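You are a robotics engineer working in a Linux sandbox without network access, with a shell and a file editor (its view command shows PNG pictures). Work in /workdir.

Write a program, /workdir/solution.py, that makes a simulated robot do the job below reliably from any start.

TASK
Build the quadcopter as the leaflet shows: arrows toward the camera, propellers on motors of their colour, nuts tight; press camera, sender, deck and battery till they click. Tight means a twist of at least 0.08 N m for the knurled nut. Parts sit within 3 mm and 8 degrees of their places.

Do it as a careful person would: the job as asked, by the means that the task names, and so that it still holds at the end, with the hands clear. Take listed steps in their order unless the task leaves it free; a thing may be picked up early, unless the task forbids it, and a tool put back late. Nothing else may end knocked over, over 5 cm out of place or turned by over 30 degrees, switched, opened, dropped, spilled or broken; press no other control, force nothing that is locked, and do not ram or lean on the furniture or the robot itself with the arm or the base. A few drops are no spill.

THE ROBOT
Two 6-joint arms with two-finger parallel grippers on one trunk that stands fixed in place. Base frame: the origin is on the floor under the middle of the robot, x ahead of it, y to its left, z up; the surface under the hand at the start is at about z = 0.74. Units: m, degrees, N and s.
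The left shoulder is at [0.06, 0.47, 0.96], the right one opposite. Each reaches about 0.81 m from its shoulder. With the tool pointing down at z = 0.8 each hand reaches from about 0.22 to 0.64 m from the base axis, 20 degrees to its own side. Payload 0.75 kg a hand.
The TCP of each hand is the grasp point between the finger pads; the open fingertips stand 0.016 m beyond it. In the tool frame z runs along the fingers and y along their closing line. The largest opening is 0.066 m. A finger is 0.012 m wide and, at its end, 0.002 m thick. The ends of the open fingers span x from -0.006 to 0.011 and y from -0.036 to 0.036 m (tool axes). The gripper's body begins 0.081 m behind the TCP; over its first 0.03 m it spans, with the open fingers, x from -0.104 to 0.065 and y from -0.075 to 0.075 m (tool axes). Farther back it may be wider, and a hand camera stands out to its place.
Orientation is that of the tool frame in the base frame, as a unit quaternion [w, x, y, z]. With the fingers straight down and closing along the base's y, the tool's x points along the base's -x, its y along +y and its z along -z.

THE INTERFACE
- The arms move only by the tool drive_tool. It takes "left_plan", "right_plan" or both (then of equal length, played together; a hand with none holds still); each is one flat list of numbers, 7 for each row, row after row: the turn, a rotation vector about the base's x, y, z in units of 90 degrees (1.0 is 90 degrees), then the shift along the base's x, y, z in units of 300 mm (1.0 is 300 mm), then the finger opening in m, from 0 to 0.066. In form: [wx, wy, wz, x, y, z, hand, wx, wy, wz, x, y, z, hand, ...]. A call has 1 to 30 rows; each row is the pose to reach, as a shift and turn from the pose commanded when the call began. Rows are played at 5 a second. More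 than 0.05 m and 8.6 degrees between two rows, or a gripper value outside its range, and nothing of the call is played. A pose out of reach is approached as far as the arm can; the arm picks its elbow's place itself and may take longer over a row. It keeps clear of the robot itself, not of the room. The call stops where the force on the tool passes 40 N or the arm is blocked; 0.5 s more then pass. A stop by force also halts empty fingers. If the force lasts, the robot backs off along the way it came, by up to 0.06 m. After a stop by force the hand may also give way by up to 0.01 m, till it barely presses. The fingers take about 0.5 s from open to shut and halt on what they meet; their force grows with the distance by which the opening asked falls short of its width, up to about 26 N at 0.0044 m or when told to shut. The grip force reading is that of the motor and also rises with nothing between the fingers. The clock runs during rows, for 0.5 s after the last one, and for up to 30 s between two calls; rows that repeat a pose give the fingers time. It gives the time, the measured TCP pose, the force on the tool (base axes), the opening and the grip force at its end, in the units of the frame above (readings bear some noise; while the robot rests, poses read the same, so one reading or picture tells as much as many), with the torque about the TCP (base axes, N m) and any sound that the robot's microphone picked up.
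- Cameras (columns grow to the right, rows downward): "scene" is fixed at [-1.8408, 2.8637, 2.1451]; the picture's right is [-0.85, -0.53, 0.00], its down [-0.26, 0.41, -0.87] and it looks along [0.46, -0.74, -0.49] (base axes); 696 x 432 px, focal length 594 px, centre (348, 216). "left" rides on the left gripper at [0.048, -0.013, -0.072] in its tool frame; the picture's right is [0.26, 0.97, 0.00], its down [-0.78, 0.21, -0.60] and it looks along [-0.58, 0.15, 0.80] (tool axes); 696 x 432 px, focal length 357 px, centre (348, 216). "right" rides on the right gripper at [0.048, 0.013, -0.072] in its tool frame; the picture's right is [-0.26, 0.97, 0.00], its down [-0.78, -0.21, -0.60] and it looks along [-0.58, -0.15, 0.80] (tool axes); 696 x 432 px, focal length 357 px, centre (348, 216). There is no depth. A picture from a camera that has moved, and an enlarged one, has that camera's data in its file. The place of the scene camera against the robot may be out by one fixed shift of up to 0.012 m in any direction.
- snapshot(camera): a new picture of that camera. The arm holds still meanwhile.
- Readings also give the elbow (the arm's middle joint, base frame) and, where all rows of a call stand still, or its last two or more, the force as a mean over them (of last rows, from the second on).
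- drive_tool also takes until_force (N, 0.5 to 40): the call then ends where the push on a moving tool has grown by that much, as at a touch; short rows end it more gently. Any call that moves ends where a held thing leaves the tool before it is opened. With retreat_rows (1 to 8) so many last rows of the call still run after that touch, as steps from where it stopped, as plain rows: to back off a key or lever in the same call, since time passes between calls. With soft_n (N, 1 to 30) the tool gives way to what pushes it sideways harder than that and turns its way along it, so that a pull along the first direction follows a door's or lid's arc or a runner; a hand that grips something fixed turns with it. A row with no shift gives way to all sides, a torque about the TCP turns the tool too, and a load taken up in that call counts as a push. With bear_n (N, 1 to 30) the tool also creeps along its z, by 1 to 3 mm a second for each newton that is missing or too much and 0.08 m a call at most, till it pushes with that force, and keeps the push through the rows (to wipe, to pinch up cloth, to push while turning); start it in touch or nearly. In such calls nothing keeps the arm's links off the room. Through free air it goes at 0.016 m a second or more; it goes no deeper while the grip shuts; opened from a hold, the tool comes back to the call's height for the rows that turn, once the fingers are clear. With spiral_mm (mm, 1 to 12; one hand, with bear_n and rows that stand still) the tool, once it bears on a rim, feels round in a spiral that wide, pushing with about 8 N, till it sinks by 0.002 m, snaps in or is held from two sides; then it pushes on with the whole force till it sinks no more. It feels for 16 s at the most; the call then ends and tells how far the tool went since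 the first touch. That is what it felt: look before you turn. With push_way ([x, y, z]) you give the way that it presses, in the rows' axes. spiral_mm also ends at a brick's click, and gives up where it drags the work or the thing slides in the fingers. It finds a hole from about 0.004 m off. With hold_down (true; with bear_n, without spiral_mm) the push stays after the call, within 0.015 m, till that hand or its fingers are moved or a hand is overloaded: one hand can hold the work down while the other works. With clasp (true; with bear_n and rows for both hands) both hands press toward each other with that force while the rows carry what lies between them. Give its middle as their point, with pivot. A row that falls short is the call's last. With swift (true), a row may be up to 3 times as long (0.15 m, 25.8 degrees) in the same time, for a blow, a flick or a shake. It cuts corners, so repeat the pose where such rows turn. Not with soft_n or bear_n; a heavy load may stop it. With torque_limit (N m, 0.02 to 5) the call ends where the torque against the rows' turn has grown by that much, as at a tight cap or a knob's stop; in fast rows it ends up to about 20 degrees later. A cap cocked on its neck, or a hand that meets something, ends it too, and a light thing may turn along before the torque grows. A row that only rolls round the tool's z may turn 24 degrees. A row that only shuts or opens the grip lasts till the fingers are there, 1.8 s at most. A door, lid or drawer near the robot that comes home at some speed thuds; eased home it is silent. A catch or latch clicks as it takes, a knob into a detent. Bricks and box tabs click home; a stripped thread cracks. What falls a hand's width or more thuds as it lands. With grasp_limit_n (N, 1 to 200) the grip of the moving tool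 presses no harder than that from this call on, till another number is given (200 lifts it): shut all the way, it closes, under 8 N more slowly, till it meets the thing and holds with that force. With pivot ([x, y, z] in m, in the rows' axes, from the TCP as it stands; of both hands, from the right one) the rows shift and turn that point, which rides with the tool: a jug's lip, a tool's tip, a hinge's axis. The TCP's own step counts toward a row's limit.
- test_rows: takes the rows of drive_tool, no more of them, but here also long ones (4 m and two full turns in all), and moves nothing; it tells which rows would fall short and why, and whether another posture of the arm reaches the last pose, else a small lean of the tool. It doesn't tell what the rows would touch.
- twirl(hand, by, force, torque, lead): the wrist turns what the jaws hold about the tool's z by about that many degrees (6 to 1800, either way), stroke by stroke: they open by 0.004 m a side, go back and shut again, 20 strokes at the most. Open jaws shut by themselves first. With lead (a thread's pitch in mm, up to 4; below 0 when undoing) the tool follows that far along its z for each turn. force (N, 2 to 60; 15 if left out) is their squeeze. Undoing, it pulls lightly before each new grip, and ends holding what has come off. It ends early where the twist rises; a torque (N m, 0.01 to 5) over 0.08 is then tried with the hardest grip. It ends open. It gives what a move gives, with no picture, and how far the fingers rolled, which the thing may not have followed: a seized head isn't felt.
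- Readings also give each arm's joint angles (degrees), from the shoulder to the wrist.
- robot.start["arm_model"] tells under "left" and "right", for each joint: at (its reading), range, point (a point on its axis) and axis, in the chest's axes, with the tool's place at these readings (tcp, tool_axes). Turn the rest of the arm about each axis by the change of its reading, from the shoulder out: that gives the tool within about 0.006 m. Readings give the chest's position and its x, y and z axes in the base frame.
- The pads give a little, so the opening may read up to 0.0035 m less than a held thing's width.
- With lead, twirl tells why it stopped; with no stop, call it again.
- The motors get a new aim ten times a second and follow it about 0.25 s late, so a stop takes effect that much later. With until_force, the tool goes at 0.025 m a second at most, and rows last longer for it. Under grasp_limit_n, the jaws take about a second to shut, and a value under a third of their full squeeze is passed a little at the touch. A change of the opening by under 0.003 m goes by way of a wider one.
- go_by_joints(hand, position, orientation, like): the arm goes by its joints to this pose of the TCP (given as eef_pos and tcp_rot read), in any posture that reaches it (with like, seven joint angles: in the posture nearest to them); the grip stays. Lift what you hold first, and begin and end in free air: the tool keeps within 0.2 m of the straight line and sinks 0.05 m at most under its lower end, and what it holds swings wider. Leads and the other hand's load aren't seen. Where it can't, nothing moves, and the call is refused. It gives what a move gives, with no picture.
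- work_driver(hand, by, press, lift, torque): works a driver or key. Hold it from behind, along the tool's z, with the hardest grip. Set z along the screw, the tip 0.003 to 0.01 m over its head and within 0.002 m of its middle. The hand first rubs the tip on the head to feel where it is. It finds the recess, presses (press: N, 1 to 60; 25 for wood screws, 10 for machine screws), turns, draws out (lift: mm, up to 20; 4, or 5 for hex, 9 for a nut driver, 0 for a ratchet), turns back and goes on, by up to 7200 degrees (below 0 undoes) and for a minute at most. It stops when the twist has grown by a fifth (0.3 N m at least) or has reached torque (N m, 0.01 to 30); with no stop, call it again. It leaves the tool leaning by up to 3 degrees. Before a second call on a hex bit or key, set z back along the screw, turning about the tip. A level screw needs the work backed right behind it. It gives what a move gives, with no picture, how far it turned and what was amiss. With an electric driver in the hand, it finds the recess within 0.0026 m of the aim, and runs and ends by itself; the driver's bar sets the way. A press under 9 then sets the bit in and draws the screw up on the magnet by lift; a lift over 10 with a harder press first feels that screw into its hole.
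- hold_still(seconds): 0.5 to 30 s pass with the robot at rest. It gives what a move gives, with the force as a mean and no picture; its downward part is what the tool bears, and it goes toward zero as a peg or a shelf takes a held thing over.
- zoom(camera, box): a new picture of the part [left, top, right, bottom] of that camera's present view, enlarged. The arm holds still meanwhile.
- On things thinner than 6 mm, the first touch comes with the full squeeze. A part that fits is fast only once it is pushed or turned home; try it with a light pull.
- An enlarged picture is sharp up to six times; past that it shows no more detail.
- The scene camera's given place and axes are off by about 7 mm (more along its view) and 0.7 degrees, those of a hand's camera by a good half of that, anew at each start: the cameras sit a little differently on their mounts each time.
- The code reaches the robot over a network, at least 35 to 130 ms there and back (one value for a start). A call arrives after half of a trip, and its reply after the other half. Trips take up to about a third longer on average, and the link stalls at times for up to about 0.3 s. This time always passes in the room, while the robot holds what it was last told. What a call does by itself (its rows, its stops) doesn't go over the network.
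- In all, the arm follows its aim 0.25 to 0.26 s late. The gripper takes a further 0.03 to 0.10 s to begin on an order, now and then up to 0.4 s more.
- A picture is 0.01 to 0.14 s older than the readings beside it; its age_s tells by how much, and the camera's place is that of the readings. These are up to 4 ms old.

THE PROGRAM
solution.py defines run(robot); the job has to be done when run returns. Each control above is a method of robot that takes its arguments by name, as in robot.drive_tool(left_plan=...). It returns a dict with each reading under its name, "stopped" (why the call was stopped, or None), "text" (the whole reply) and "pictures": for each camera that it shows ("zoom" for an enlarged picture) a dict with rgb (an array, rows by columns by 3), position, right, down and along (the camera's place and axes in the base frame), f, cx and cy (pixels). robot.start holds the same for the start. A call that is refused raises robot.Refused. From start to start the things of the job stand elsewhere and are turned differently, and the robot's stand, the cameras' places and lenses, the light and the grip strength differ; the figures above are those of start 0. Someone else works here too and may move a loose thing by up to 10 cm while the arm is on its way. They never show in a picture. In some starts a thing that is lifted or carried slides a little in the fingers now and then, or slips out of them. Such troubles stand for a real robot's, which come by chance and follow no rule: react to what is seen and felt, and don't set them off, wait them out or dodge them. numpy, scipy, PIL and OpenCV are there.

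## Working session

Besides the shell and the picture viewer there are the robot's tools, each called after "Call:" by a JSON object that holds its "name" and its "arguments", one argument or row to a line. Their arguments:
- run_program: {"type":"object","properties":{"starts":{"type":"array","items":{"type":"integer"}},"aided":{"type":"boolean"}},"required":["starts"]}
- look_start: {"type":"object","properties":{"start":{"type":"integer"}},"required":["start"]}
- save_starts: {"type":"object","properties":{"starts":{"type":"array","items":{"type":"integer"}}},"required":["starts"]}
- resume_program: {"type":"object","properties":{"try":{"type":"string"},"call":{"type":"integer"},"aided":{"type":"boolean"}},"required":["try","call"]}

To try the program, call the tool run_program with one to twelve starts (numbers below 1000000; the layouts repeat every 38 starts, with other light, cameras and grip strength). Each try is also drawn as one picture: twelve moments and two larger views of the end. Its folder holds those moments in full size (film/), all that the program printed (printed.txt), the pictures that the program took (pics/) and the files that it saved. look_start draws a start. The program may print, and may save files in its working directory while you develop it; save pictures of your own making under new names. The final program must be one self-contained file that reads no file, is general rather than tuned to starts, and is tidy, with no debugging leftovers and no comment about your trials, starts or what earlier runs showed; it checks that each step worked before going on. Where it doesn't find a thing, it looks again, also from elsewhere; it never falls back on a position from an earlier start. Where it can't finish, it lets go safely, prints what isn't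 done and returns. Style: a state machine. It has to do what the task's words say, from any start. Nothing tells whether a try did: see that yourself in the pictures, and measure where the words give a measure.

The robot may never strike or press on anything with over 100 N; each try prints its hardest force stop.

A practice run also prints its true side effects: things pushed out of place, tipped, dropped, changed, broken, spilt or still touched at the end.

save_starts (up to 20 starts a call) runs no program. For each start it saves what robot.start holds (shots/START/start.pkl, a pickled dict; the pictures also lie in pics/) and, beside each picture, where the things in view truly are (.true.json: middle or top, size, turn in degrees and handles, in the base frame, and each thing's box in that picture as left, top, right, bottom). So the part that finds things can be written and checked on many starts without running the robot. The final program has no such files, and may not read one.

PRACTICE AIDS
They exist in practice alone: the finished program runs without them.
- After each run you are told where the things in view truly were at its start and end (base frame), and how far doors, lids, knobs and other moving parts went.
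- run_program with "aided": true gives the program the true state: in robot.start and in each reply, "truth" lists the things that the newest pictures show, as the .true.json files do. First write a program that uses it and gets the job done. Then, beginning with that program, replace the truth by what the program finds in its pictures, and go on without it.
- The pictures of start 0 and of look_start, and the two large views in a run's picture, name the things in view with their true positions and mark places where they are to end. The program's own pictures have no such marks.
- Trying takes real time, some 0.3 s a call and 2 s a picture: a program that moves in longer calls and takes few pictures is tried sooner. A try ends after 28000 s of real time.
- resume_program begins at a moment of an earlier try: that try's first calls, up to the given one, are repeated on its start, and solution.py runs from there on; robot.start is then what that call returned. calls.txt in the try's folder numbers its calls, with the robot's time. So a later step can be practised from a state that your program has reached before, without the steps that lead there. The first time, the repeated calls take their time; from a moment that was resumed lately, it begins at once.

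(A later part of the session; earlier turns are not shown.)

```bash
cd /workdir; cat src/k_job.py
```

```text
# ---------------------------------------------------------------------------- the job

State = enum.Enum('State', 'START SURVEY CALIBRATE CHOOSE SEARCH APPROACH GRASP DRAG CARRY SET_DOWN '
                           'ALIGN INSERT PRESS RELEASE INSPECT SCREW RECOVER CHECK FINISH DONE')

SURVEY_POSES = ((0, 230, -22), (0, 420, -20), (-5, 530, -5), (-20, 540, 0), (-22, 430, -20),
                (-35, 270, -22), (-55, 380, -20), (-40, 480, -15), (-35, 610, 20), (-48, 580, 10),
                (-62, 500, -10))
MOST_MOVES, MOST_SURVEYS, ENOUGH_EDGES = 30, 3, 55
TIGHT, WRIST_FRICTION = 0.08, 0.06


class Job:
    """The state machine. Each state is the method of its name and returns the next state."""

    def __init__(self, robot):
        self.robot, self.room = robot, Room()
        self.hands = [Hand(robot, hand, self.room) for hand in HANDS]
        self.planner = Planner(self.room, self.hands)
        self.calibration = Calibration(self.hands)
        self.steps = leaflet(FRAMES[0])
        self.hand, self.move, self.lost, self.views = self.hands[0], None, None, []
        self.looked, self.moves, self.surveys = None, 0, 0

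    def run(self):
        state = State.START
        while state is not State.DONE and self.moves < MOST_MOVES + 10:
            try:
                state = getattr(self, state.name.lower())()
            except (Trouble, self.robot.Refused) as trouble:
                print(f'{state.name}: {trouble}')
                self.note_failure(state)
                state = State.RECOVER
        left = [step.kind.name for step in self.steps if not step.done]
        print('Not done: ' + ', '.join(left) if left else 'The quadcopter is built.')

    # ---- helpers

    def use(self, hand):
        """Makes one hand the working one, with the other out of its way."""
        self.hand = hand
        for other in self.hands:
            if other is not hand:
                other.park()
        return hand

    def nearest_hand(self, point):
        return min(self.hands, key=lambda hand: (not hand.load, norm(point - SHOULDER[hand.hand])))

    def lose(self, thing):
        self.lost = thing
        if thing in self.room.parts:
            self.room.parts.remove(thing)

    def finished(self, step):
        step.done = True
        self.moves, self.surveys, self.planner.failures = 0, 0, []

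    def note_failure(self, state):
        self.moves += 1
        if state in (State.APPROACH, State.GRASP):
            self.planner.failures.append(self.move.start @ self.move.grasp.T)
        elif state in (State.INSERT, State.PRESS) and self.hand.tries > 1:
            self.planner.failures.append(self.move.goal @ self.move.grasp.T)

    def showing(self, view):
        """How many of the frame's edge samples should show past the fingers and other things."""
        frame = self.room.frame
        return Outline(frame.shape, frame.T, view, self.room.around(frame)).weight.sum()

    def see(self, thing, views, reach, cov=None):
        """Corrects a thing's pose from close views, the newest first; False if it isn't there."""
        kind, T = thing.kind, thing.T
        if cov is None:
            T, cov = self.room.expected(thing, reach, views[0])
        turns = (0, -reach / 2.5, reach / 2.5) if reach > 6 and kind.period else (0,)
        fit = locate(kind.shape, [nudged(T, [0, 0, angle, 0, 0, 0]) for angle in turns], views, cov,
                     reach, self.room.around(thing))
        if not kind.period:
            fit.T[:3, :3] = swing(T[:3, 2], fit.T[:3, 2]) @ T[:3, :3]
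        seen = fit.quality > (0.2 if thing is self.room.frame else 0.25)
        if seen:
            self.room.put(thing, fit.T)
        return seen

    def must_see(self, thing, views, reach):
        if not (self.see(thing, views, reach) or self.see(thing, views[:1], 2.5 * reach)):
            self.lose(thing)
            raise Trouble(f'the {thing.kind.name} is not where it was')

    def see_load(self, view, cov=None):
        """Corrects how the load sits in the fingers. Unless it has slid, its distance is kept."""
        hand, load, before = self.hand, self.hand.load, self.hand.load.T
        sight, steady = unit(load.middle - view.eye), spread(0.7, 1, 1, 1)
        steady[3:, 3:] -= 0.998 * np.outer(sight, sight)
        seen = self.see(load, [view], 3, steady if cov is None else cov)
        if not seen or cov is None and norm(difference(load.T, before) / [3, 3, 3, 1, 1, 1]) > 1:
            self.see(load, [view], 10, spread(8, 8, 4, 3))
        hand.hold = inv(hand.tool) @ load.T

    def misfit(self, view):
        """The turn and shift from the load to its seat, as far as a view shows them."""
        frame = self.room.frame
        self.see_load(view)
        if self.showing(view) > ENOUGH_EDGES and not self.see(frame, [view], 3):
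            self.see(frame, [view], 6)
        return difference(frame.T @ self.move.step.seat, self.hand.load.T)

    def over_goal(self, height):
        """The tool's pose with its load so high over its goal."""
        goal = self.room.frame.T @ self.move.step.seat if self.move.step else self.move.goal
        return raised(goal @ inv(self.hand.hold), height)

    def calibrate_on(self, view):
        """Keeps a view from afar, and learns from it if it shows the frame."""
        frame = self.room.frame
        self.views.append(view)
        fit, kind = find_frame(view, spread(3, 10, 50, 10))
        if frame and (fit.quality < 0.3 or kind is not frame.kind):
            fit = locate(frame.shape, [frame.T], [view], spread(2, 3, 10, 5), 15)
        if fit.quality > 0.3:
            if not frame:
                self.room.frame, self.steps = Thing(kind.shape, fit.T, kind), leaflet(kind)
            self.calibration.add(view, fit)
            self.room.frame.T = self.calibration.place

    def take_stock(self, views):
        """Finds the frame again, and missing parts. True if nothing is lost any more."""
        room, frame, before = self.room, self.room.frame, self.room.frame.T
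        for T in (before, likeliest_place(frame, views)):
            room.put(frame, T)
            near = sorted(views, key=self.showing, reverse=True)[:3]
            if near and self.showing(near[0]) > ENOUGH_EDGES and self.see(frame, near, 8):
                room.put(frame, on_table(frame.T))
                self.lost = None if self.lost is frame else self.lost
                break
        else:
            room.put(frame, before)
        missing = self.lost and self.lost is not frame and room.missing(self.lost.kind)
        room.find_parts(views)
        if missing and room.missing(self.lost.kind) < missing:
            self.lost = None
        return not self.lost

    # ---- looking around

    def start(self):
        for hand in self.hands:
            picture = self.robot.start['pictures'][hand.hand]
            hand.mount, hand.gain = find_mount(hand.hand, picture), white_balance([picture['rgb']])
            hand.follow([hand.rest], opening=OPEN)
            hand.jump(hand.rest)
        return State.SURVEY

    def survey(self):
        """Sweeps both hands over the table, each time a little differently."""
        first = not self.room.trays
        self.views, self.surveys = [], self.surveys + 1
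        if self.surveys > MOST_SURVEYS:
            self.moves = max(self.moves, MOST_MOVES)
            return State.FINISH
        aside = (0, 1, -1)[(self.surveys - first) % 3]
        for hand in self.hands:
            self.use(hand)
            for azimuth, radius, pitch in SURVEY_POSES:
                R = rz((azimuth + 7 * aside) * SIDE[hand.hand])
                T = pose(SHOULDER[hand.hand] + R @ [radius, 0, 30], R @ ry(180 - pitch) @ rz(40 * aside))
                if first:
                    hand.follow([T], free=False)
                    self.calibrate_on(hand.look())
                else:
                    self.views.append(hand.look_from(T))
        if first:
            return State.CALIBRATE if self.room.frame else State.SURVEY
        self.take_stock(self.views)
        if self.lost is self.room.frame:
            return State.SURVEY
        self.lost = None
        return State.CHOOSE

    def calibrate(self):
        """Views the frame from all round to find the joints' offsets, then maps the table."""
        for hand in self.hands[::-1]:
            for T in self.use(hand).viewpoints(self.room.frame.T[:3, 3], 280, 6):
                self.calibrate_on(hand.look_from(T))
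        for view in self.views:
            view.move(forward(view.arm.hand, view.q + view.arm.offsets))
        self.room.survey(self.views)
        self.room.find_parts(self.views)
        return State.SURVEY if any(map(self.room.missing, KIT)) else State.CHOOSE

    def search(self):
        """Looks round the place where a thing was lost."""
        point = np.r_[self.lost.middle[:2], TABLE]
        hand = self.use(self.nearest_hand(point))
        views = [hand.look_from(T) for T in hand.viewpoints(point, 250, 4)]
        return State.CHOOSE if self.take_stock(views) else State.SURVEY

    def choose(self):
        steps = [step for step in self.steps if not step.done]
        self.views, self.moves = [], self.moves + 1
        if self.moves > MOST_MOVES:
            return State.FINISH
        if self.lost:
            return State.SEARCH
        if not steps:
            return State.CHECK
        if any(step.part for step in steps) and not self.hand.load:
            return State.SCREW
        if not self.room.loose(steps[0].kind):
            return State.SURVEY
        self.move = self.planner.plan(steps)
        if self.move:
            self.take_over()
            return State.CARRY if self.hand.load else State.APPROACH
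        print(f'There is no way to fit the {steps[0].kind.name} as things lie.')
        hand = self.use(self.nearest_hand(self.room.frame.middle))
        thing = hand.load or self.room.loose(steps[0].kind)[0]
        if hand.load:
            hand.let_go()
        self.lose(thing)
        return State.SEARCH

    def take_over(self):
        """Takes on the planned move's hand and its choice among the thing's like-looking poses."""
        self.room.put(self.move.thing, self.move.start)
        if self.use(self.move.hand).load:
            self.hand.hold = inv(self.hand.tool) @ self.move.start

    # ---- picking up

    def approach(self):
        """Goes over the thing and looks whether it is still there, with room round it."""
        hand, move, thing, kind = self.hand, self.move, self.move.thing, self.move.thing.kind
        hand.travel(hand.above(move.start @ move.grasp.T @ pose(-25 * UP), 20), OPEN)
        self.views = [hand.look()]
        self.room.see_trays(self.views[0])
        self.must_see(thing, self.views, 14)
        frame = self.room.frame
        if 0 < norm(frame.middle - thing.middle) < 190 and self.showing(self.views[0]) > 3 * ENOUGH_EDGES:
            self.must_see(frame, self.views, 5)
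        if kind.twins:
            thing.T = true_twin(kind, thing.T, self.views)
        if kind is NUT and abs(thing.T[2, 2]) > 0.9:
            thing.T = true_side(thing.T, self.views)
        tool, heights = thing.T @ move.grasp.T, self.room.heights(self.room.with_riders(thing))
        gap = self.planner.finger_room(tool[None], move.grasp.width, heights)[1][0]
        if norm(difference(thing.T, move.start)) > 12 or not hand.reaches(tool, 21):
            return State.CHOOSE
        if gap < min(move.start_gap, 8) and self.looked is not thing:
            self.looked = thing
            return State.CHOOSE
        self.move = move._replace(start_gap=gap or move.start_gap)
        return State.GRASP

    def grasp(self):
        """Goes down round the thing under the camera's eye, and shuts the fingers."""
        hand, thing, grasp = self.hand, self.move.thing, self.move.grasp
        hand.line(raised(thing.T @ grasp.T, 16), 20, opening=grasp.width + 14)
        self.views.insert(0, hand.look())
        self.must_see(thing, self.views, 5)
        if self.move.start_gap < FINGER_ROOM[0][0]:
            hand.settle(raised(thing.T @ grasp.T, 13), opening=grasp.width + self.move.start_gap)
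        for _ in range(2):
            hand.settle(thing.T @ grasp.T)
            self.must_see(thing, [hand.look()], 3)
            if norm((thing.T @ grasp.T - hand.tool)[:3, 3]) < 3:
                break
        else:
            raise Trouble(f'the fingers did not get round the {thing.kind.name}')
        hold = inv(hand.tool) @ thing.T
        hand.grip(0)
        if self.move.dragged:
            return State.DRAG
        if not -4 < hand.width - grasp.width < 1.5:
            raise Trouble(f'the fingers shut to {hand.width:.1f} mm on the {thing.kind.name}')
        hold[1, 3] = inv(grasp.T)[1, 3]
        hand.load, hand.hold, hand.held_width, hand.tries = thing, hold, grasp.width, 0
        self.room.put(thing, hand.tool @ hold)
        hand.withdraw(22)
        self.see_load(hand.look(), spread(1.5, 3, 1, 0.15))
        return State.CARRY

    def drag(self):
        hand, move = self.hand, self.move
        hand.line(move.goal @ inv(move.start) @ hand.tool, 6, free=False)
        self.room.put(move.thing, move.goal)
        hand.grip(move.grasp.width + move.goal_gap)
        hand.withdraw()
        self.lose(move.thing)
        return State.SEARCH

    def carry(self):
        hand, step = self.hand, self.move.step
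        hand.travel(hand.above(self.over_goal(0), 14 + (step.kind.entry if step else 8)))
        return State.ALIGN if step else State.SET_DOWN

    def set_down(self):
        hand = self.hand
        self.see_load(hand.look())
        hand.line(self.over_goal(6), 8, free=False)
        hand.line(self.over_goal(0), 3, free=False)
        hand.bear(2, apply(hand.tool, TIP))
        return State.RELEASE

    # ---- fitting

    def align(self):
        """Brings the part just over its pins or its pocket. If it hides the frame, peeks past it."""
        hand, frame, entry = self.hand, self.room.frame, self.move.step.kind.entry
        hand.sounds, hand.tries, view = '', hand.tries + 1, hand.look()
        self.see_load(view)
        if self.showing(view) < ENOUGH_EDGES or not self.see(frame, [view], 12):
            aside = hand.above(shifted(hand.tool, 35 * unit(hand.tool[:3, 0] * [1, 1, 0])), 15)
            self.must_see(frame, [hand.look_from(aside)], 12)
            view = hand.look_from(hand.above(self.over_goal(0), entry + 10))
        misfit = self.misfit(view)
        if norm(misfit[:5]) > 6 or -misfit[5] > entry + 24:
            hand.line(self.over_goal(entry + 10), 10)
            self.misfit(hand.look())
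        hand.line(self.over_goal(entry + 2), 8)
        return State.INSERT

    def insert(self):
        """Bears lightly and slides by what the camera shows till the part sinks and comes to rest.
        Where it stands on a pin or a wall, taps all round that place."""
        hand, kind = self.hand, self.move.step.kind
        stuck, push, lowest = 0, 3.5, np.inf
        for _ in range(32):
            misfit = self.misfit(hand.look())
            height, off, touches = -misfit[5], norm(misfit[3:5]), hand.force[2] > 3.8
            sinks, lowest = height < lowest - 0.9, min(height, lowest)
            stuck = 0 if sinks else stuck + touches
            push = np.clip(push + 0.4 * max(4.5 - hand.force[2], -2) * (touches or not sinks), 2.5, 8)
            home = height < (kind.slides if stuck > 1 else 1.9 if touches else 0.4) and off < 2.2
            if home or 'snap' in hand.sounds:
                return State.PRESS if kind.clicks else State.RELEASE
            if off > 6 or norm(misfit[:2]) > 9 or stuck > 5 or height < -4:
                break
            slide = np.r_[misfit[2] * (kind.period > 0), (1 if touches else 0.7) * misfit[3:5]]
            threaded = 4 < height < kind.entry - 4.5
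            if threaded and sinks and kind not in PROPELLERS.values():
                hand.line(raised(hand.tool, max(-0.5 - height, -18)), 5, free=False)
            elif touches and not sinks:
                radius = (0.7, 1.2, 0.5, 1.6, 0.9)[stuck - 1]
                ring = [np.r_[0, radius * rz(60 * k + 30 * stuck)[:2, 0]] for k in range(6)]
                hand.tap(push, hand.load.T[:3, 3], slide + np.array(ring + [np.zeros(3)]))
            else:
                hand.bear(push + threaded, hand.load.T[:3, 3], slide)
        raise Trouble(f'the {kind.name} does not go in')

    def press(self):
        """Presses ever harder till the part clicks."""
        hand, forces = self.hand, [27, 21, 15, 10, 6]
        while 'snap' not in hand.sounds:
            if not forces:
                raise Trouble(f'the {hand.load.kind.name} does not click')
            hand.bear(forces.pop(), hand.load.T[:3, 3], rows=2)
        return State.RELEASE

    def release(self):
        hand, move = self.hand, self.move
        hand.bear(1, apply(hand.tool, TIP))
        hand.load = None
        hand.grip(move.grasp.width + min(move.goal_gap, 8))
        self.room.put(move.thing, self.over_goal(0) @ hand.hold)
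        hand.withdraw(35)
        return State.INSPECT

    def inspect(self):
        """Looks whether the thing has stayed where it was put."""
        hand, thing, step = self.hand, self.move.thing, self.move.step
        hand.grip(OPEN)
        views = [hand.look()]
        self.must_see(thing, views, 5)
        if step:
            self.must_see(self.room.frame, views, 5)
            if not self.sits(thing, step.seat, views[0]):
                raise Trouble(f'the {thing.kind.name} does not sit in its place')
            step.part, thing.seat = thing, step.seat
            if step.kind is not NUT:
                self.finished(step)
        return State.CHOOSE

    def sits(self, part, seat, view):
        """Whether a part is seen in its seat. Along the line of sight a picture tells less."""
        misfit = difference(part.T, self.room.frame.T @ seat)
        sight = unit(part.middle - view.eye)
        return (norm(misfit[:3]) < 7 and norm(np.cross(misfit[3:], sight)) < 2
                and abs(misfit[3:] @ sight) < (2.8 if np.ptp(part.shape.corners[:, 0]) > 30 else 5))

    # ---- screwing

    def on_nut(self, nut, roll):
        """The tool's pose upright on a nut, with the nut on the wrist's axis."""
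        T = pose(nut.T[:3, 3] + (TIP[2] + 4) * UP, ry(180))
        return T @ pose(R=rz(roll - self.hand.joints_for(T)[5]))

    def screw(self):
        """Turns a nut down stroke by stroke till it is tight."""
        step = next(step for step in self.steps if step.part and not step.done)
        nut, frame = step.part, self.room.frame
        hand = self.use(self.nearest_hand(nut.middle))
        hand.travel(hand.above(self.on_nut(nut, -160), 20), 34)
        self.must_see(frame, [hand.look()], 10)
        hand.line(self.on_nut(nut, -166), 8)
        for _ in range(14):
            self.must_see(frame, [hand.look()], 4)
            if norm((self.on_nut(nut, -166) - hand.tool)[:3, 3] * [1, 1, 0.5]) > 1.3:
                hand.settle(self.on_nut(nut, -166))
            hand.roll(168, 0, torque_limit=0.06)
            if not 12 < hand.width < 18:
                step.part = None
                self.lose(nut)
                raise Trouble('the fingers missed the nut')
            if hand.stopped and self.tighten():
                break
            nut.seat = raised(nut.seat, max(-0.73, NUT_TIGHT - nut.seat[2, 3]))
            hand.roll(-166, 30)
        else:
            raise Trouble('the nut does not get tight')
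        hand.grip(30)
        hand.withdraw(35)
        nut.seat = step.seat = raised(step.seat, NUT_TIGHT - NUT_LOOSE)
        self.finished(step)
        return State.CHOOSE

    def tighten(self):
        """Turns on by small steps till the wrist feels that the nut is tight; False if it runs on."""
        hand = self.hand
        for _ in range(5):
            if hand.twist() > TIGHT + WRIST_FRICTION:
                return True
            hand.roll(min(hand.aim[5] + 2.5, 175), 0)
        return False

    # ---- ending

    def recover(self):
        """Gets the working hand back into free air."""
        for hand in self.hands:
            if hand.dropped:
                self.lose(hand.load)
                hand.load = None
        hand = self.hand
        if not hand.load:
            hand.grip(hand.width + 8)
        if hand.clearances([hand.tool], hand.obstacles())[0] < 12:
            hand.withdraw(15)
        return State.CHOOSE

    def check(self):
        """Looks the finished quadcopter over from both sides."""
        frame, views = self.room.frame, []
        for hand in self.hands:
            views += [hand.look_from(T) for T in self.use(hand).viewpoints(frame.middle, 230, 2)]
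        for step in self.steps:
            part, verdicts = step.part, []
            for view in best_views(views, part.middle, part.shape.radius, 3 * (step.seat[2, 3] >= MOTOR_TOP)):
                if self.see(frame, [view], 6) and self.see(part, [view], 3):
                    verdicts.append(self.sits(part, step.seat, view))
            step.done = any(verdicts) or not verdicts
        self.moves = MOST_MOVES
        return State.FINISH

    def finish(self):
        """Sets down what is still held and takes the hands away."""
        for hand in self.hands:
            if hand.load:
                self.hand, self.move = hand, self.planner.dropping(hand.load)
                if self.move and self.moves < MOST_MOVES + 5:
                    self.take_over()
                    self.carry()
                hand.let_go()
        for hand in self.hands:
            hand.park()
        return State.DONE


def run(robot):
    Job(robot).run()
```

```bash
cd /workdir; cat src/h_room.py src/f_find.py
```

```text
# ---------------------------------------------------------------------------- the table

MAP_CORNER, MAP_SIZE, COARSE = np.array([100.0, -760.0]), np.array([760, 1520]), 4


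def coarse_cells():
    cells = np.stack(np.meshgrid(*map(np.arange, MAP_SIZE // COARSE), indexing='ij'), -1)
    return np.dstack([MAP_CORNER + COARSE * (cells + 0.5), np.full(cells.shape[:2], TABLE)])


def table_survey(views):
    """For each cell of the table, the share of its views that show wood, and a step along x."""
    points = coarse_cells()
    seen, wood, step = np.zeros((3, *points.shape[:2]), np.float32)
    for view in views:
        free = view.clear(points) & (unit(view.eye - points)[..., 2] > 0.5)
        here, nearer, farther = (view.at(view.project(points[free] + [x, 0, 0])[0])
                                 for x in (0, -3, 3))
        seen[free] += 1
        wood[free] += suits(WOOD, here)
        step[free] += suits(WOOD, farther) * ramp(
            np.linalg.norm(np.float32(farther) - nearer, axis=1), 8, 25)
    return np.where(seen, wood / seen.clip(1), 0.5), step / seen.clip(1)


def find_trays(views, wood_share):
    """The poses of the left and the right tray, as rectangles of grey within wood."""
    cells = COARSE * np.stack(np.meshgrid(*[np.arange(-54, 55)] * 2, indexing='ij'), -1)
    best, best_yaw = np.zeros((2, *wood_share.shape))
    for yaw in np.arange(-180, 0, 2.0):
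        beyond = (np.abs(cells @ rz(yaw)[:2, :2]) - TRAY).max(-1)
        border = np.float32(np.sign(beyond) * (np.abs(beyond) < 20))
        score = cv2.filter2D(wood_share - 0.5, -1, border / np.abs(border).sum(),
                             borderType=cv2.BORDER_CONSTANT)
        best_yaw[score > best] = yaw
        best = np.maximum(best, score)
    trays, cov = [], spread(0.05, 3, 6, 0.3)
    for _ in HANDS:
        i, j = np.unravel_index(best.argmax(), best.shape)
        best[:, max(0, j - 60):j + 60] = 0
        T = pose([*MAP_CORNER + COARSE * np.array([i + 0.5, j + 0.5]), TABLE], rz(best_yaw[i, j]))
        near = sorted(views, key=lambda view: -view.inside(
            view.project(apply(T, RIM.corners))[0]).mean())
        trays.append(refine(TRAY_OUTLINE, T, near[:4], T, cov).T)
    return sorted(trays, key=lambda T: -T[1, 3])


def likeliest_place(frame, views):
    """Where the colours of the motors say that the frame has got to, turned by 75 degrees at most."""
    cells = coarse_cells() + MOTOR_TOP * UP
    seen = [(view.clear(cells), view.at(view.project(cells)[0])) for view in views]
    shares = {colour: np.sqrt(ring_mean(sum(free * suits(colour, rgb) for free, rgb in seen)
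                                        / (0.5 + sum(free for free, _ in seen)), 0, 3.5).clip(0))
              for colour in (BLUE, GREEN)}
    best = 0, frame.T
    for yaw in yaw_of(frame.T) + np.arange(-75, 76, 3):
        score = sum(np.roll(shares[colour], np.rint(-rz(yaw)[:2, :2] @ motor / COARSE).astype(int), (0, 1))
                    for motor, colour in zip(MOTORS, motor_colours(frame.kind)))
        if score.max() > best[0]:
            best = score.max(), pose(cells.reshape(-1, 3)[score.argmax()], rz(yaw))
    return on_table(best[1])


def find_table_edge(step_share, trays):
    """The table's near edge as x at y = 0 and its slope. It is at least as near as the trays."""
    limit = min(apply(T, RIM.corners)[:, 0].min() for T in trays)
    y = np.arange(-500, 500, COARSE)
    best = 0.35, limit, 0.0
    for x, slope in itertools.product(np.arange(limit - 150, limit, 2), np.arange(-0.1, 0.1, 0.005)):
        i, j = ((np.c_[x + slope * y, y] - MAP_CORNER) // COARSE).astype(int).clip(0).T
        best = max(best, (step_share[i, j].mean(), x, slope))
    return best[1:]


class Thing:
    """A part, the frame or a tray, where it was last seen. A mounted part rides on the frame."""

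    def __init__(self, shape, T, kind=None):
        self.shape, self.T, self.kind, self.seat = shape, T, kind, None

    @property
    def middle(self):
        return apply(self.T, self.shape.middle)

    def distance(self, point):
        local = apply(inv(self.T), [point])
        if norm(local - self.shape.middle) > self.shape.radius + 20:
            return np.inf
        return min(solid.distance(local)[0] for solid in self.shape.solids)


class Heights:
    """A map of how high things stand above the table, one cell to a millimetre."""

    def __init__(self, ground, things=()):
        self.cells, self.grown = ground.copy(), {}
        for thing in things:
            for solid in thing.shape.solids:
                corners = apply(thing.T, solid.corners)
                outline = np.int32(corners[:, :2] - MAP_CORNER).clip(0, MAP_SIZE - 1)
                (x0, y0), (x1, y1) = outline.min(0), outline.max(0) + 1
                patch = np.zeros((x1 - x0, y1 - y0), np.uint8)
                cv2.fillConvexPoly(patch, cv2.convexHull(np.int32(outline[:, ::-1] - [y0, x0])),
                                   float(corners[:, 2].max() - TABLE))
                self.cells[x0:x1, y0:y1] = np.maximum(self.cells[x0:x1, y0:y1], patch)

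    def under(self, points, margin=0):
        """The z of the highest thing within a margin round each point."""
        if margin not in self.grown:
            disc = cv2.getStructuringElement(cv2.MORPH_ELLIPSE, (2 * margin + 1,) * 2)
            self.grown[margin] = cv2.dilate(self.cells, disc)
        return TABLE + on_map(self.grown[margin], points)

    def clearance(self, points, margin):
        return (points[..., 2] - self.under(points, margin)).min(-1)


def on_map(cells, points):
    index = (points[..., :2] - MAP_CORNER).astype(np.int32).clip(0, MAP_SIZE - 1)
    return cells[index[..., 0], index[..., 1]]


class Room:
    """The table and what stands on it. Until it is surveyed, it is taken to be crowded."""

    def __init__(self):
        self.frame, self.trays, self.parts = None, [], []
        x = coarse_cells()[..., 0]
        self.set_ground(np.maximum(75, 1.6 * (x - 570)), x < 0)

    def set_ground(self, heights, bare):
        """Takes the coarse maps of things that aren't of the kit, and of the bare table."""
        x, y, _ = coarse_cells().transpose(2, 0, 1)
        robot = np.maximum(98 * (x < 200), 255 * (np.hypot(x - 60, np.abs(y) - 470) < 100))
        self.ground, self.bare = (
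            np.uint8(cells).repeat(COARSE, 0).repeat(COARSE, 1)
            for cells in (np.maximum(heights, robot).clip(0, 255), bare))

    def survey(self, views):
        """Maps the trays, the table's edge and other things: the wide one is the leaning leaflet."""
        wood, step = table_survey(views)
        left, right = find_trays(views, wood)
        self.trays = [Thing(RIM, left), Thing(RIM, right), Thing(ELECTRONICS_RESTS, left)]
        cells = coarse_cells()
        edge, slope = find_table_edge(step, (left, right))
        table = cells[..., 0] > edge + slope * cells[..., 1]
        kit = Heights(0 * self.ground, self.trays + [self.frame]).under(cells, 4) > TABLE
        others = morph(morph(np.uint8((wood < 0.4) & table & ~kit), cv2.MORPH_CLOSE, 2),
                       cv2.MORPH_OPEN, 17)
        count, labels, boxes, _ = cv2.connectedComponentsWithStats(others)
        heights = np.zeros(wood.shape)
        for label in range(1, count):
            region = morph(np.uint8(labels == label), cv2.MORPH_DILATE, 5) & (wood < 0.4) & ~kit
            if boxes[label, cv2.CC_STAT_WIDTH] * COARSE > 360:
                heights += 1.5 * COARSE * np.maximum.accumulate(region, axis=0).cumsum(0)
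            else:
                heights += 76 * region
        self.set_ground(heights, table & (heights == 0) & (np.abs(cells[..., 1]) < 600))

    def things(self):
        return self.trays + self.parts + [self.frame] * (self.frame is not None)

    def assembly(self):
        return [self.frame] + [part for part in self.parts if part.seat is not None]

    def loose(self, kind=None):
        return [part for part in self.parts if part.seat is None and kind in (None, part.kind)]

    def with_riders(self, thing):
        return self.assembly() if thing is self.frame else [thing]

    def points_of(self, thing):
        """Points on a thing and on what rides on it, in its own axes."""
        return np.concatenate([apply(inv(thing.T) @ rider.T, rider.shape.points)
                               for rider in self.with_riders(thing)])

    def put(self, thing, T):
        thing.T = T
        for rider in self.with_riders(thing)[1:]:
            rider.T = T @ rider.seat

    def around(self, thing):
        """The shapes and poses of what may hide a thing."""
        return [(other.shape, other.T) for other in self.things() if other is not thing
                and norm(other.middle - thing.middle) < other.shape.radius + thing.shape.radius + 30]

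    def floor(self, points):
        """The z of the table or of a tray's floor under each point."""
        inside = [(np.abs(apply(inv(tray.T), points)[..., :2]) < TRAY).all(-1) for tray in self.trays]
        return TABLE + 4.0 * np.any(inside, axis=0)

    def expected(self, thing, reach, view):
        """The pose at which to look for a thing and its covariance. Low things stand on the floor.
        The more the tool leans, the less well its pose is known."""
        doubt = 2.5 * ramp(180 - tilt_of(view.tool), 20, 50)
        if thing is self.frame:
            return on_table(thing.T), spread(0.3, 0.5 + reach / 3, reach, 0.8)
        lift = apply(thing.T, thing.shape.corners)[:, 2].min() - self.floor(thing.middle)
        lean = 5 if thing.kind.slant(thing.T) > 6 else thing.kind.lean
        if lift < 3.5 and lean < 1:
            return raised(thing.T, -0.3 - lift), spread(0.4 + doubt / 2, 8, 10, 0.25 + doubt)
        return thing.T, spread(lean + 0.3 + doubt / 2, 8, 10, 2 + doubt / 2)

    def see_trays(self, view):
        """Corrects the places of the trays, which slide easily."""
        for tray in self.trays[:2]:
            fit = refine(TRAY_OUTLINE, tray.T, [view], tray.T, spread(0.02, 0.5, 2, 0.1),
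                         self.around(tray), rounds=((12, 6, 2), (3, 1.2, 0.8)))
            if fit.quality > 0.4 and fit.support > 60:
                tray.T = on_table(fit.T)
        self.trays[2].T = self.trays[0].T

    def heights(self, without=()):
        return Heights(self.ground, [thing for thing in self.things() if thing not in without])

    def missing(self, kind):
        return KIT[kind] - sum(part.kind is kind for part in self.parts)

    def strangers(self, views):
        """Points over the free floor where all views show edges, likeliest first."""
        cells = coarse_cells().reshape(-1, 3)
        cells[:, 2] = self.floor(cells) + 10
        cells = cells[(self.heights().under(cells, 6) < cells[:, 2] - 5) & (on_map(self.bare, cells) > 0)]
        seen, busy = np.zeros((2, len(cells)))
        for view in views:
            free = view.clear(cells) & (unit(view.eye - cells)[:, 2] > 0.6)
            edges = cv2.blur(np.float32(morph(view.rgb, cv2.MORPH_GRADIENT, 3).max(2) > 24), (23, 23))
            columns, rows = view.project(cells[free])[0].astype(int).T
            seen[free] += 1
            busy[free] += np.log(0.03 + edges[rows, columns])
        busy = np.exp((busy - 1) / (seen + 0.3)) * (seen > 1)
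        while busy.max() > 0.44:
            point = cells[busy.argmax()]
            busy[np.linalg.norm(cells - point, axis=1) < 20] = 0
            yield point

    def find_parts(self, views):
        """Adds the parts of the kit that these views show and that aren't known yet."""
        for kind in filter(self.missing, KIT):
            found, heights, tries = {}, self.heights(), 20
            sources = (marks(kind, views, self.things()), True), (self.strangers(views), False)
            for point, marked in ((point, marked) for points, marked in sources for point in points):
                sure = [thing for thing, fit in found.items() if fit.quality > kind.quality + 0.15]
                if len(sure) >= self.missing(kind) or not tries:
                    break
                known = self.parts + [self.frame] + sure
                if not on_map(self.bare, point) or any(t.distance(point) < 3 for t in known):
                    continue
                fit, tries = fit_part(kind, point, marked, views), tries - 1
                thing, corners = Thing(kind.shape, fit.T, kind), apply(fit.T, kind.shape.corners)
                rests = TABLE - 10 < corners[:, 2].min() < heights.under(corners, 8).max() + 17
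                same = [t for t in found if norm((t.middle - thing.middle)[:2]) < 9.5]
                if (fit.quality > kind.quality and fit.support > 25 and rests
                        and all(found[t].merit < fit.merit for t in same)
                        and all(t.distance(thing.middle) > 0.5 for t in known)):
                    found = {**{t: found[t] for t in found if t not in same}, thing: fit}
            for thing in sorted(found, key=lambda t: -found[t].merit)[:self.missing(kind)]:
                sunk = self.floor(thing.middle) - apply(thing.T, kind.shape.corners)[:, 2].min()
                thing.T = raised(thing.T, max(sunk, 0))
                self.parts.append(thing)
# ---------------------------------------------------------------------------- finding things

TOP_ONLY = {WHITE: 0.9, YELLOW: 0.5}  # how far a colour shows on a part's top face alone


class Blob:
    """A patch of one colour, measured as if it lay flat at height z."""

    def __init__(self, outline, z):
        middle, sides, _ = cv2.minAreaRect(np.float32(outline[:, :2]))
        self.middle = np.r_[middle, z]
        self.length, self.width = max(sides), min(sides)


def morph(image, operation, size):
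    return cv2.morphologyEx(image, operation, np.ones((size, size), np.uint8))


def outlines(mask):
    contours = cv2.findContours(np.uint8(mask), cv2.RETR_EXTERNAL, cv2.CHAIN_APPROX_SIMPLE)[0]
    return [contour[:, 0] for contour in contours]


def ring(inner, outer):
    radius = np.hypot(*np.mgrid[-int(outer):int(outer) + 1, -int(outer):int(outer) + 1])
    return np.uint8((radius >= inner) & (radius <= outer))


def ring_mean(image, inner, outer):
    return cv2.filter2D(np.float32(image), -1, ring(inner, outer) / ring(inner, outer).sum())


def spots(view, material, z):
    """Marks without a colour: a hole in an even grey ring, or a white block by a black lens."""
    half = int(1.4 * (view.eye[2] - z))
    corner = view.eye[:2] - half
    lens = np.array([[view.f, 0, view.centre[0]], [0, view.f, view.centre[1]], [0, 0, 1]])
    plane = lens @ view.T[:3, :3].T @ np.array([[1, 0, -half], [0, 1, -half], [0, 0, z - view.eye[2]]])
    rgb = cv2.warpPerspective(view.rgb, plane, (2 * half,) * 2,
                              flags=cv2.INTER_LINEAR | cv2.WARP_INVERSE_MAP)
    pale = cv2.min(rgb[..., 0], cv2.min(rgb[..., 1], rgb[..., 2]))
    if material == HOLE:
        low, high = cv2.erode(pale, ring(5, 6)), cv2.dilate(pale, ring(5, 6))
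        mask = (pale < np.float32(0.8) * low) & (low > np.float32(0.8) * high) & (low > 45)
        mask &= ring_mean(morph(pale, cv2.MORPH_GRADIENT, 3) > 10, 7.8, 8.8) > 0.55
        mask &= ring_mean(suits(GREY, rgb), 4, 7) > 0.5
    else:
        low = cv2.erode(pale, ring(0, 5))
        mask = (low > np.float32(1.06) * cv2.dilate(low, ring(16, 18))) & (suits(WHITE, rgb) > 0.5)
        mask &= cv2.erode(cv2.blur(rgb[..., 0], (5, 5)), ring(12, 16)) < np.float32(0.42) * low
    return [Blob(outline + corner, z) for outline in outlines(morph(np.uint8(mask), cv2.MORPH_DILATE, 3))]


def blobs(view, material, z, close=5):
    if material in (HOLE, WHITE):
        found = spots(view, material, z)
    else:
        mask = morph(np.uint8(suits(material, view.rgb) > 0.5), cv2.MORPH_OPEN, 2)
        found = [Blob(view.on_plane(outline, z), z)
                 for outline in outlines(morph(mask, cv2.MORPH_CLOSE, close))
                 if cv2.contourArea(outline) > 12]
    return [b for b in found if 180 < b.middle[0] < 850 and abs(b.middle[1]) < 750]


def marks(kind, views, known):
    """The points where the sight lines to a kind's colour patches meet, likeliest first."""
    taken = np.reshape([apply(thing.T, middle) for thing in known for solid, middle
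                        in zip(thing.shape.solids, thing.shape.middles) if solid.material == kind.colour], (-1, 3))
    z = TABLE + 8 + kind.mark[2]
    lines = [(i, view.eye, b.middle) for i, view in enumerate(views)
             for b in blobs(view, kind.colour, z) if kind.sizes[0] < b.length < kind.sizes[1]
             and unit(view.eye - b.middle)[2] > 0.55
             and (np.linalg.norm(np.cross(taken - view.eye, unit(b.middle - view.eye)), axis=1) > 5).all()]
    if not lines:
        return
    source, eyes, middles = map(np.array, zip(*lines))
    levels = TABLE + np.arange(2.0, 70, 2)
    points = eyes + (middles - eyes) * ((levels[:, None] - eyes[:, 2]) / (z - eyes[:, 2]))[..., None]
    radius = 2.5 + 0.1 * kind.sizes[1]
    votes = np.outer(0.2 - np.abs(levels - z) / 500, np.ones(len(lines)))
    for level, vote in zip(points, votes):
        a, b = cKDTree(level).query_pairs(radius, output_type='ndarray').T
        worth = (1 - np.linalg.norm(level[a] - level[b], axis=1) / radius) * (source[a] != source[b])
        np.add.at(vote, np.r_[a, b], np.r_[worth, worth])
    while votes.any():
        level, line = np.unravel_index(votes.argmax(), votes.shape)
        members = np.linalg.norm(points[level] - points[level, line], axis=1) < radius
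        votes[:, members] = 0
        yield np.median(points[level, members], axis=0)


def best_views(views, point, radius, count):
    """The views that show the surroundings of a point best. Straight from above, things glare."""
    around = point + radius * np.array([(0, 0, 0), *[(0.6 * i, 0.6 * j, 0) for i, j in CORNERS]])
    worth = [view.clear(around).mean() ** 2 * (1 - 2 * abs(unit(view.eye - point)[2] - 0.9))
             for view in views]
    return [views[i] for i in np.argsort(worth)[::-1][:count] if worth[i] > 0.1]


def agreement(shape, poses, views):
    """For each of some poses that fill the same room, the share of pixels of the right colour."""
    total, count = np.ones(len(poses)), 1
    for view in views:
        pixels = view.project(apply(poses[0], shape.corners))[0]
        grid = np.stack(np.meshgrid(*np.linspace(pixels.min(0), pixels.max(0), 50).T), -1)
        grid = grid[view.clear(view.on_plane(grid, poses[0][2, 3]))]
        materials = np.array([shape.cast(T, view.eye, view.rays(grid))[2] for T in poses])
        telling = (materials > METAL).all(0)
        total += suits(materials[:, telling], view.at(grid[telling])).sum(1)
        count += telling.sum()
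    return total / count


def true_twin(kind, T, views):
    """The one among the poses with the same outline whose colours suit the views."""
    poses = [T] + [T @ pose(kind.shape.middle, R) @ pose(-kind.shape.middle) for R in kind.twins]
    return poses[(agreement(kind.shape, poses, views) + 0.005 * np.eye(len(poses))[0]).argmax()]


def true_side(T, views):
    """A standing nut's pose, from a close view. Upside down, it shows the edges of its collar too."""
    poses = sorted([T, T @ pose(NUT.height * UP, rx(180))], key=tilt_of)
    upright, flipped = (refine(NUT.shape, T, views, T, spread(0.5, 5, 3, 0.7)).support for T in poses)
    return poses[int(flipped > 1.15 * upright)]


def fit_part(kind, point, marked, views):
    """The best fit of a part, lying or leaning in any way, whose mark or middle is at this point."""
    def starts(turns, count):
        below = TOP_ONLY.get(kind.colour, 0) * np.ptp(kind.shape.solids[0].corners @ turns[0][2]) / 2
        guesses = [pose(point - (R @ kind.mark + below * UP if marked else R @ kind.shape.middle), R)
                   for R in turns]
        return sweep(kind.shape, guesses, views[0], cov, 6)[:count] if views else []

    def merit(fit):
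        if kind.twins and fit.quality > 0.1:
            fit.T = true_twin(kind, fit.T, views)
        fit.merit = (fit.quality * fit.support ** 0.2 * (1.15 if tilt_of(fit.T) < 9 else 1)
                     * agreement(kind.shape, [fit.T], views[:4])[0] ** 2)
        return fit.merit

    views, cov = best_views(views, point, kind.shape.radius, 8), spread(kind.lean, 10, 4, 4)
    fits = [refine(kind.shape, T, views[:4], guess, cov, rounds=((9, 5, 2), (4, 2, 1.2)))
            for rest in kind.rests if kind is not NUT or rest[2, 2] > -0.5
            for _, T, guess in starts(kind.turns(rest, 12), 4 if rest[2, 2] > 0.5 else 2)]
    best = max(fits or [Fit(pose(point), cov)], key=merit)
    if best.quality < 0.1:
        return best
    leaning = [best.T]
    if best.quality < 0.3:
        leaning += [T for _, T, _ in starts([R @ turn(35 * axis) for R in kind.turns(np.eye(3), 12)
                                             for axis in np.r_[np.eye(2, 3), -np.eye(2, 3)]], 2)]
    for T in leaning:
        for _ in range(2):
            fit = refine(kind.shape, T, views[:4], T, spread(20, 10, 5, 5),
                         rounds=((16, 8, 3), (7, 3, 1.5), (4, 2, 1.2)))
            T = fit.T
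        if kind.slant(T) > 9 and fit.quality > max(best.quality + 0.08, kind.quality + 0.12):
            best = max(best, fit, key=merit)
    return best


def fit_points(view, T, points, pixels, cov):
    """The pose near T that puts points of a shape on their pixels, and its misfit."""
    prior, stiffness = T, np.linalg.inv(cov)
    for _ in range(4):
        here = view.project(apply(T, points))[0].ravel()
        J = np.array([view.project(apply(nudged(T, 0.01 * step), points))[0].ravel() - here
                      for step in np.eye(6)]).T / 0.01 / 1.5
        miss, back = (np.ravel(pixels) - here) / 1.5, difference(prior, T)
        T = nudged(T, np.linalg.solve(J.T @ J + stiffness, J.T @ miss + stiffness @ back))
    return T, miss @ miss + back @ stiffness @ back


def find_frame(view, cov):
    """The bare frame's fit and kind, from its motors. Its front is where the orange cradle is."""
    motors = [(b.middle, colour) for colour in (BLUE, GREEN)
              for b in blobs(view, colour, TABLE + MOTOR_TOP - 1)
              if 20 < b.width < 45 and b.length < 1.45 * b.width]
    cradles = [b.middle for b in blobs(view, ORANGE, TABLE + 15, 9) if 12 < b.length < 45]
    points = np.array([(x, y, MOTOR_TOP - 1) for x, y in MOTORS] + [(0, -64, 15)])
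    guesses = {}
    for (a, _), (b, _) in itertools.combinations(motors, 2):
        for i, j in itertools.permutations(range(4), 2):
            if abs(norm(b - a) / norm(points[j] - points[i]) - 1) > 0.2:
                continue
            R = swing(points[j] - points[i], b - a)
            T = pose((a + b - R @ (points[i] + points[j])) / 2, R)
            places = apply(T, points)
            match = tuple((k, n) for k in range(4) for n, (p, _) in enumerate(motors)
                          if norm(p - places[k]) < 28)
            swapped = {motors[n][1] != MOTOR_COLOURS[k] for k, n in match}
            if len(swapped) == 1 and any(norm(cradle - places[4]) < 25 for cradle in cradles):
                pixels = view.project([motors[n][0] for _, n in match])[0]
                T, misfit = fit_points(view, T, points[[k for k, _ in match]], pixels, cov)
                guesses[match] = misfit - 30 * len(match), T, FRAMES[swapped.pop()]
    best = Fit(np.eye(4), cov), None
    for _, T, kind in sorted(guesses.values(), key=lambda guess: guess[0])[:2]:
        fit = refine(kind.shape, T, [view], T, cov, rounds=((10, 6, 3), (6, 3, 1.5), (3, 1.2, 0.8)))
        if fit.quality > best[0].quality:
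            best = fit, kind
    return best


def find_mount(hand, picture):
    """The camera's true pose in the tool frame, from the outline of the open fingers."""
    fingers = Shape(finger_solids(OPEN, 0, 40, True) + finger_solids(OPEN, -0.01))
    view = View(picture, white_balance([picture['rgb']]), nominal_mount(hand), pose())
    cov = spread(0.3, 0.3, 4, 4)
    guess = sweep(fingers, [pose(view.T[:3, 2] * d) for d in (-6, 0, 6)], view, cov, 10)[0][1]
    fit = refine(fingers, guess, [view], pose(), cov,
                 rounds=((14, 7, 3), (6, 3, 1.5), (3, 1.2, 0.8)))
    return inv(fit.T) @ view.T
```

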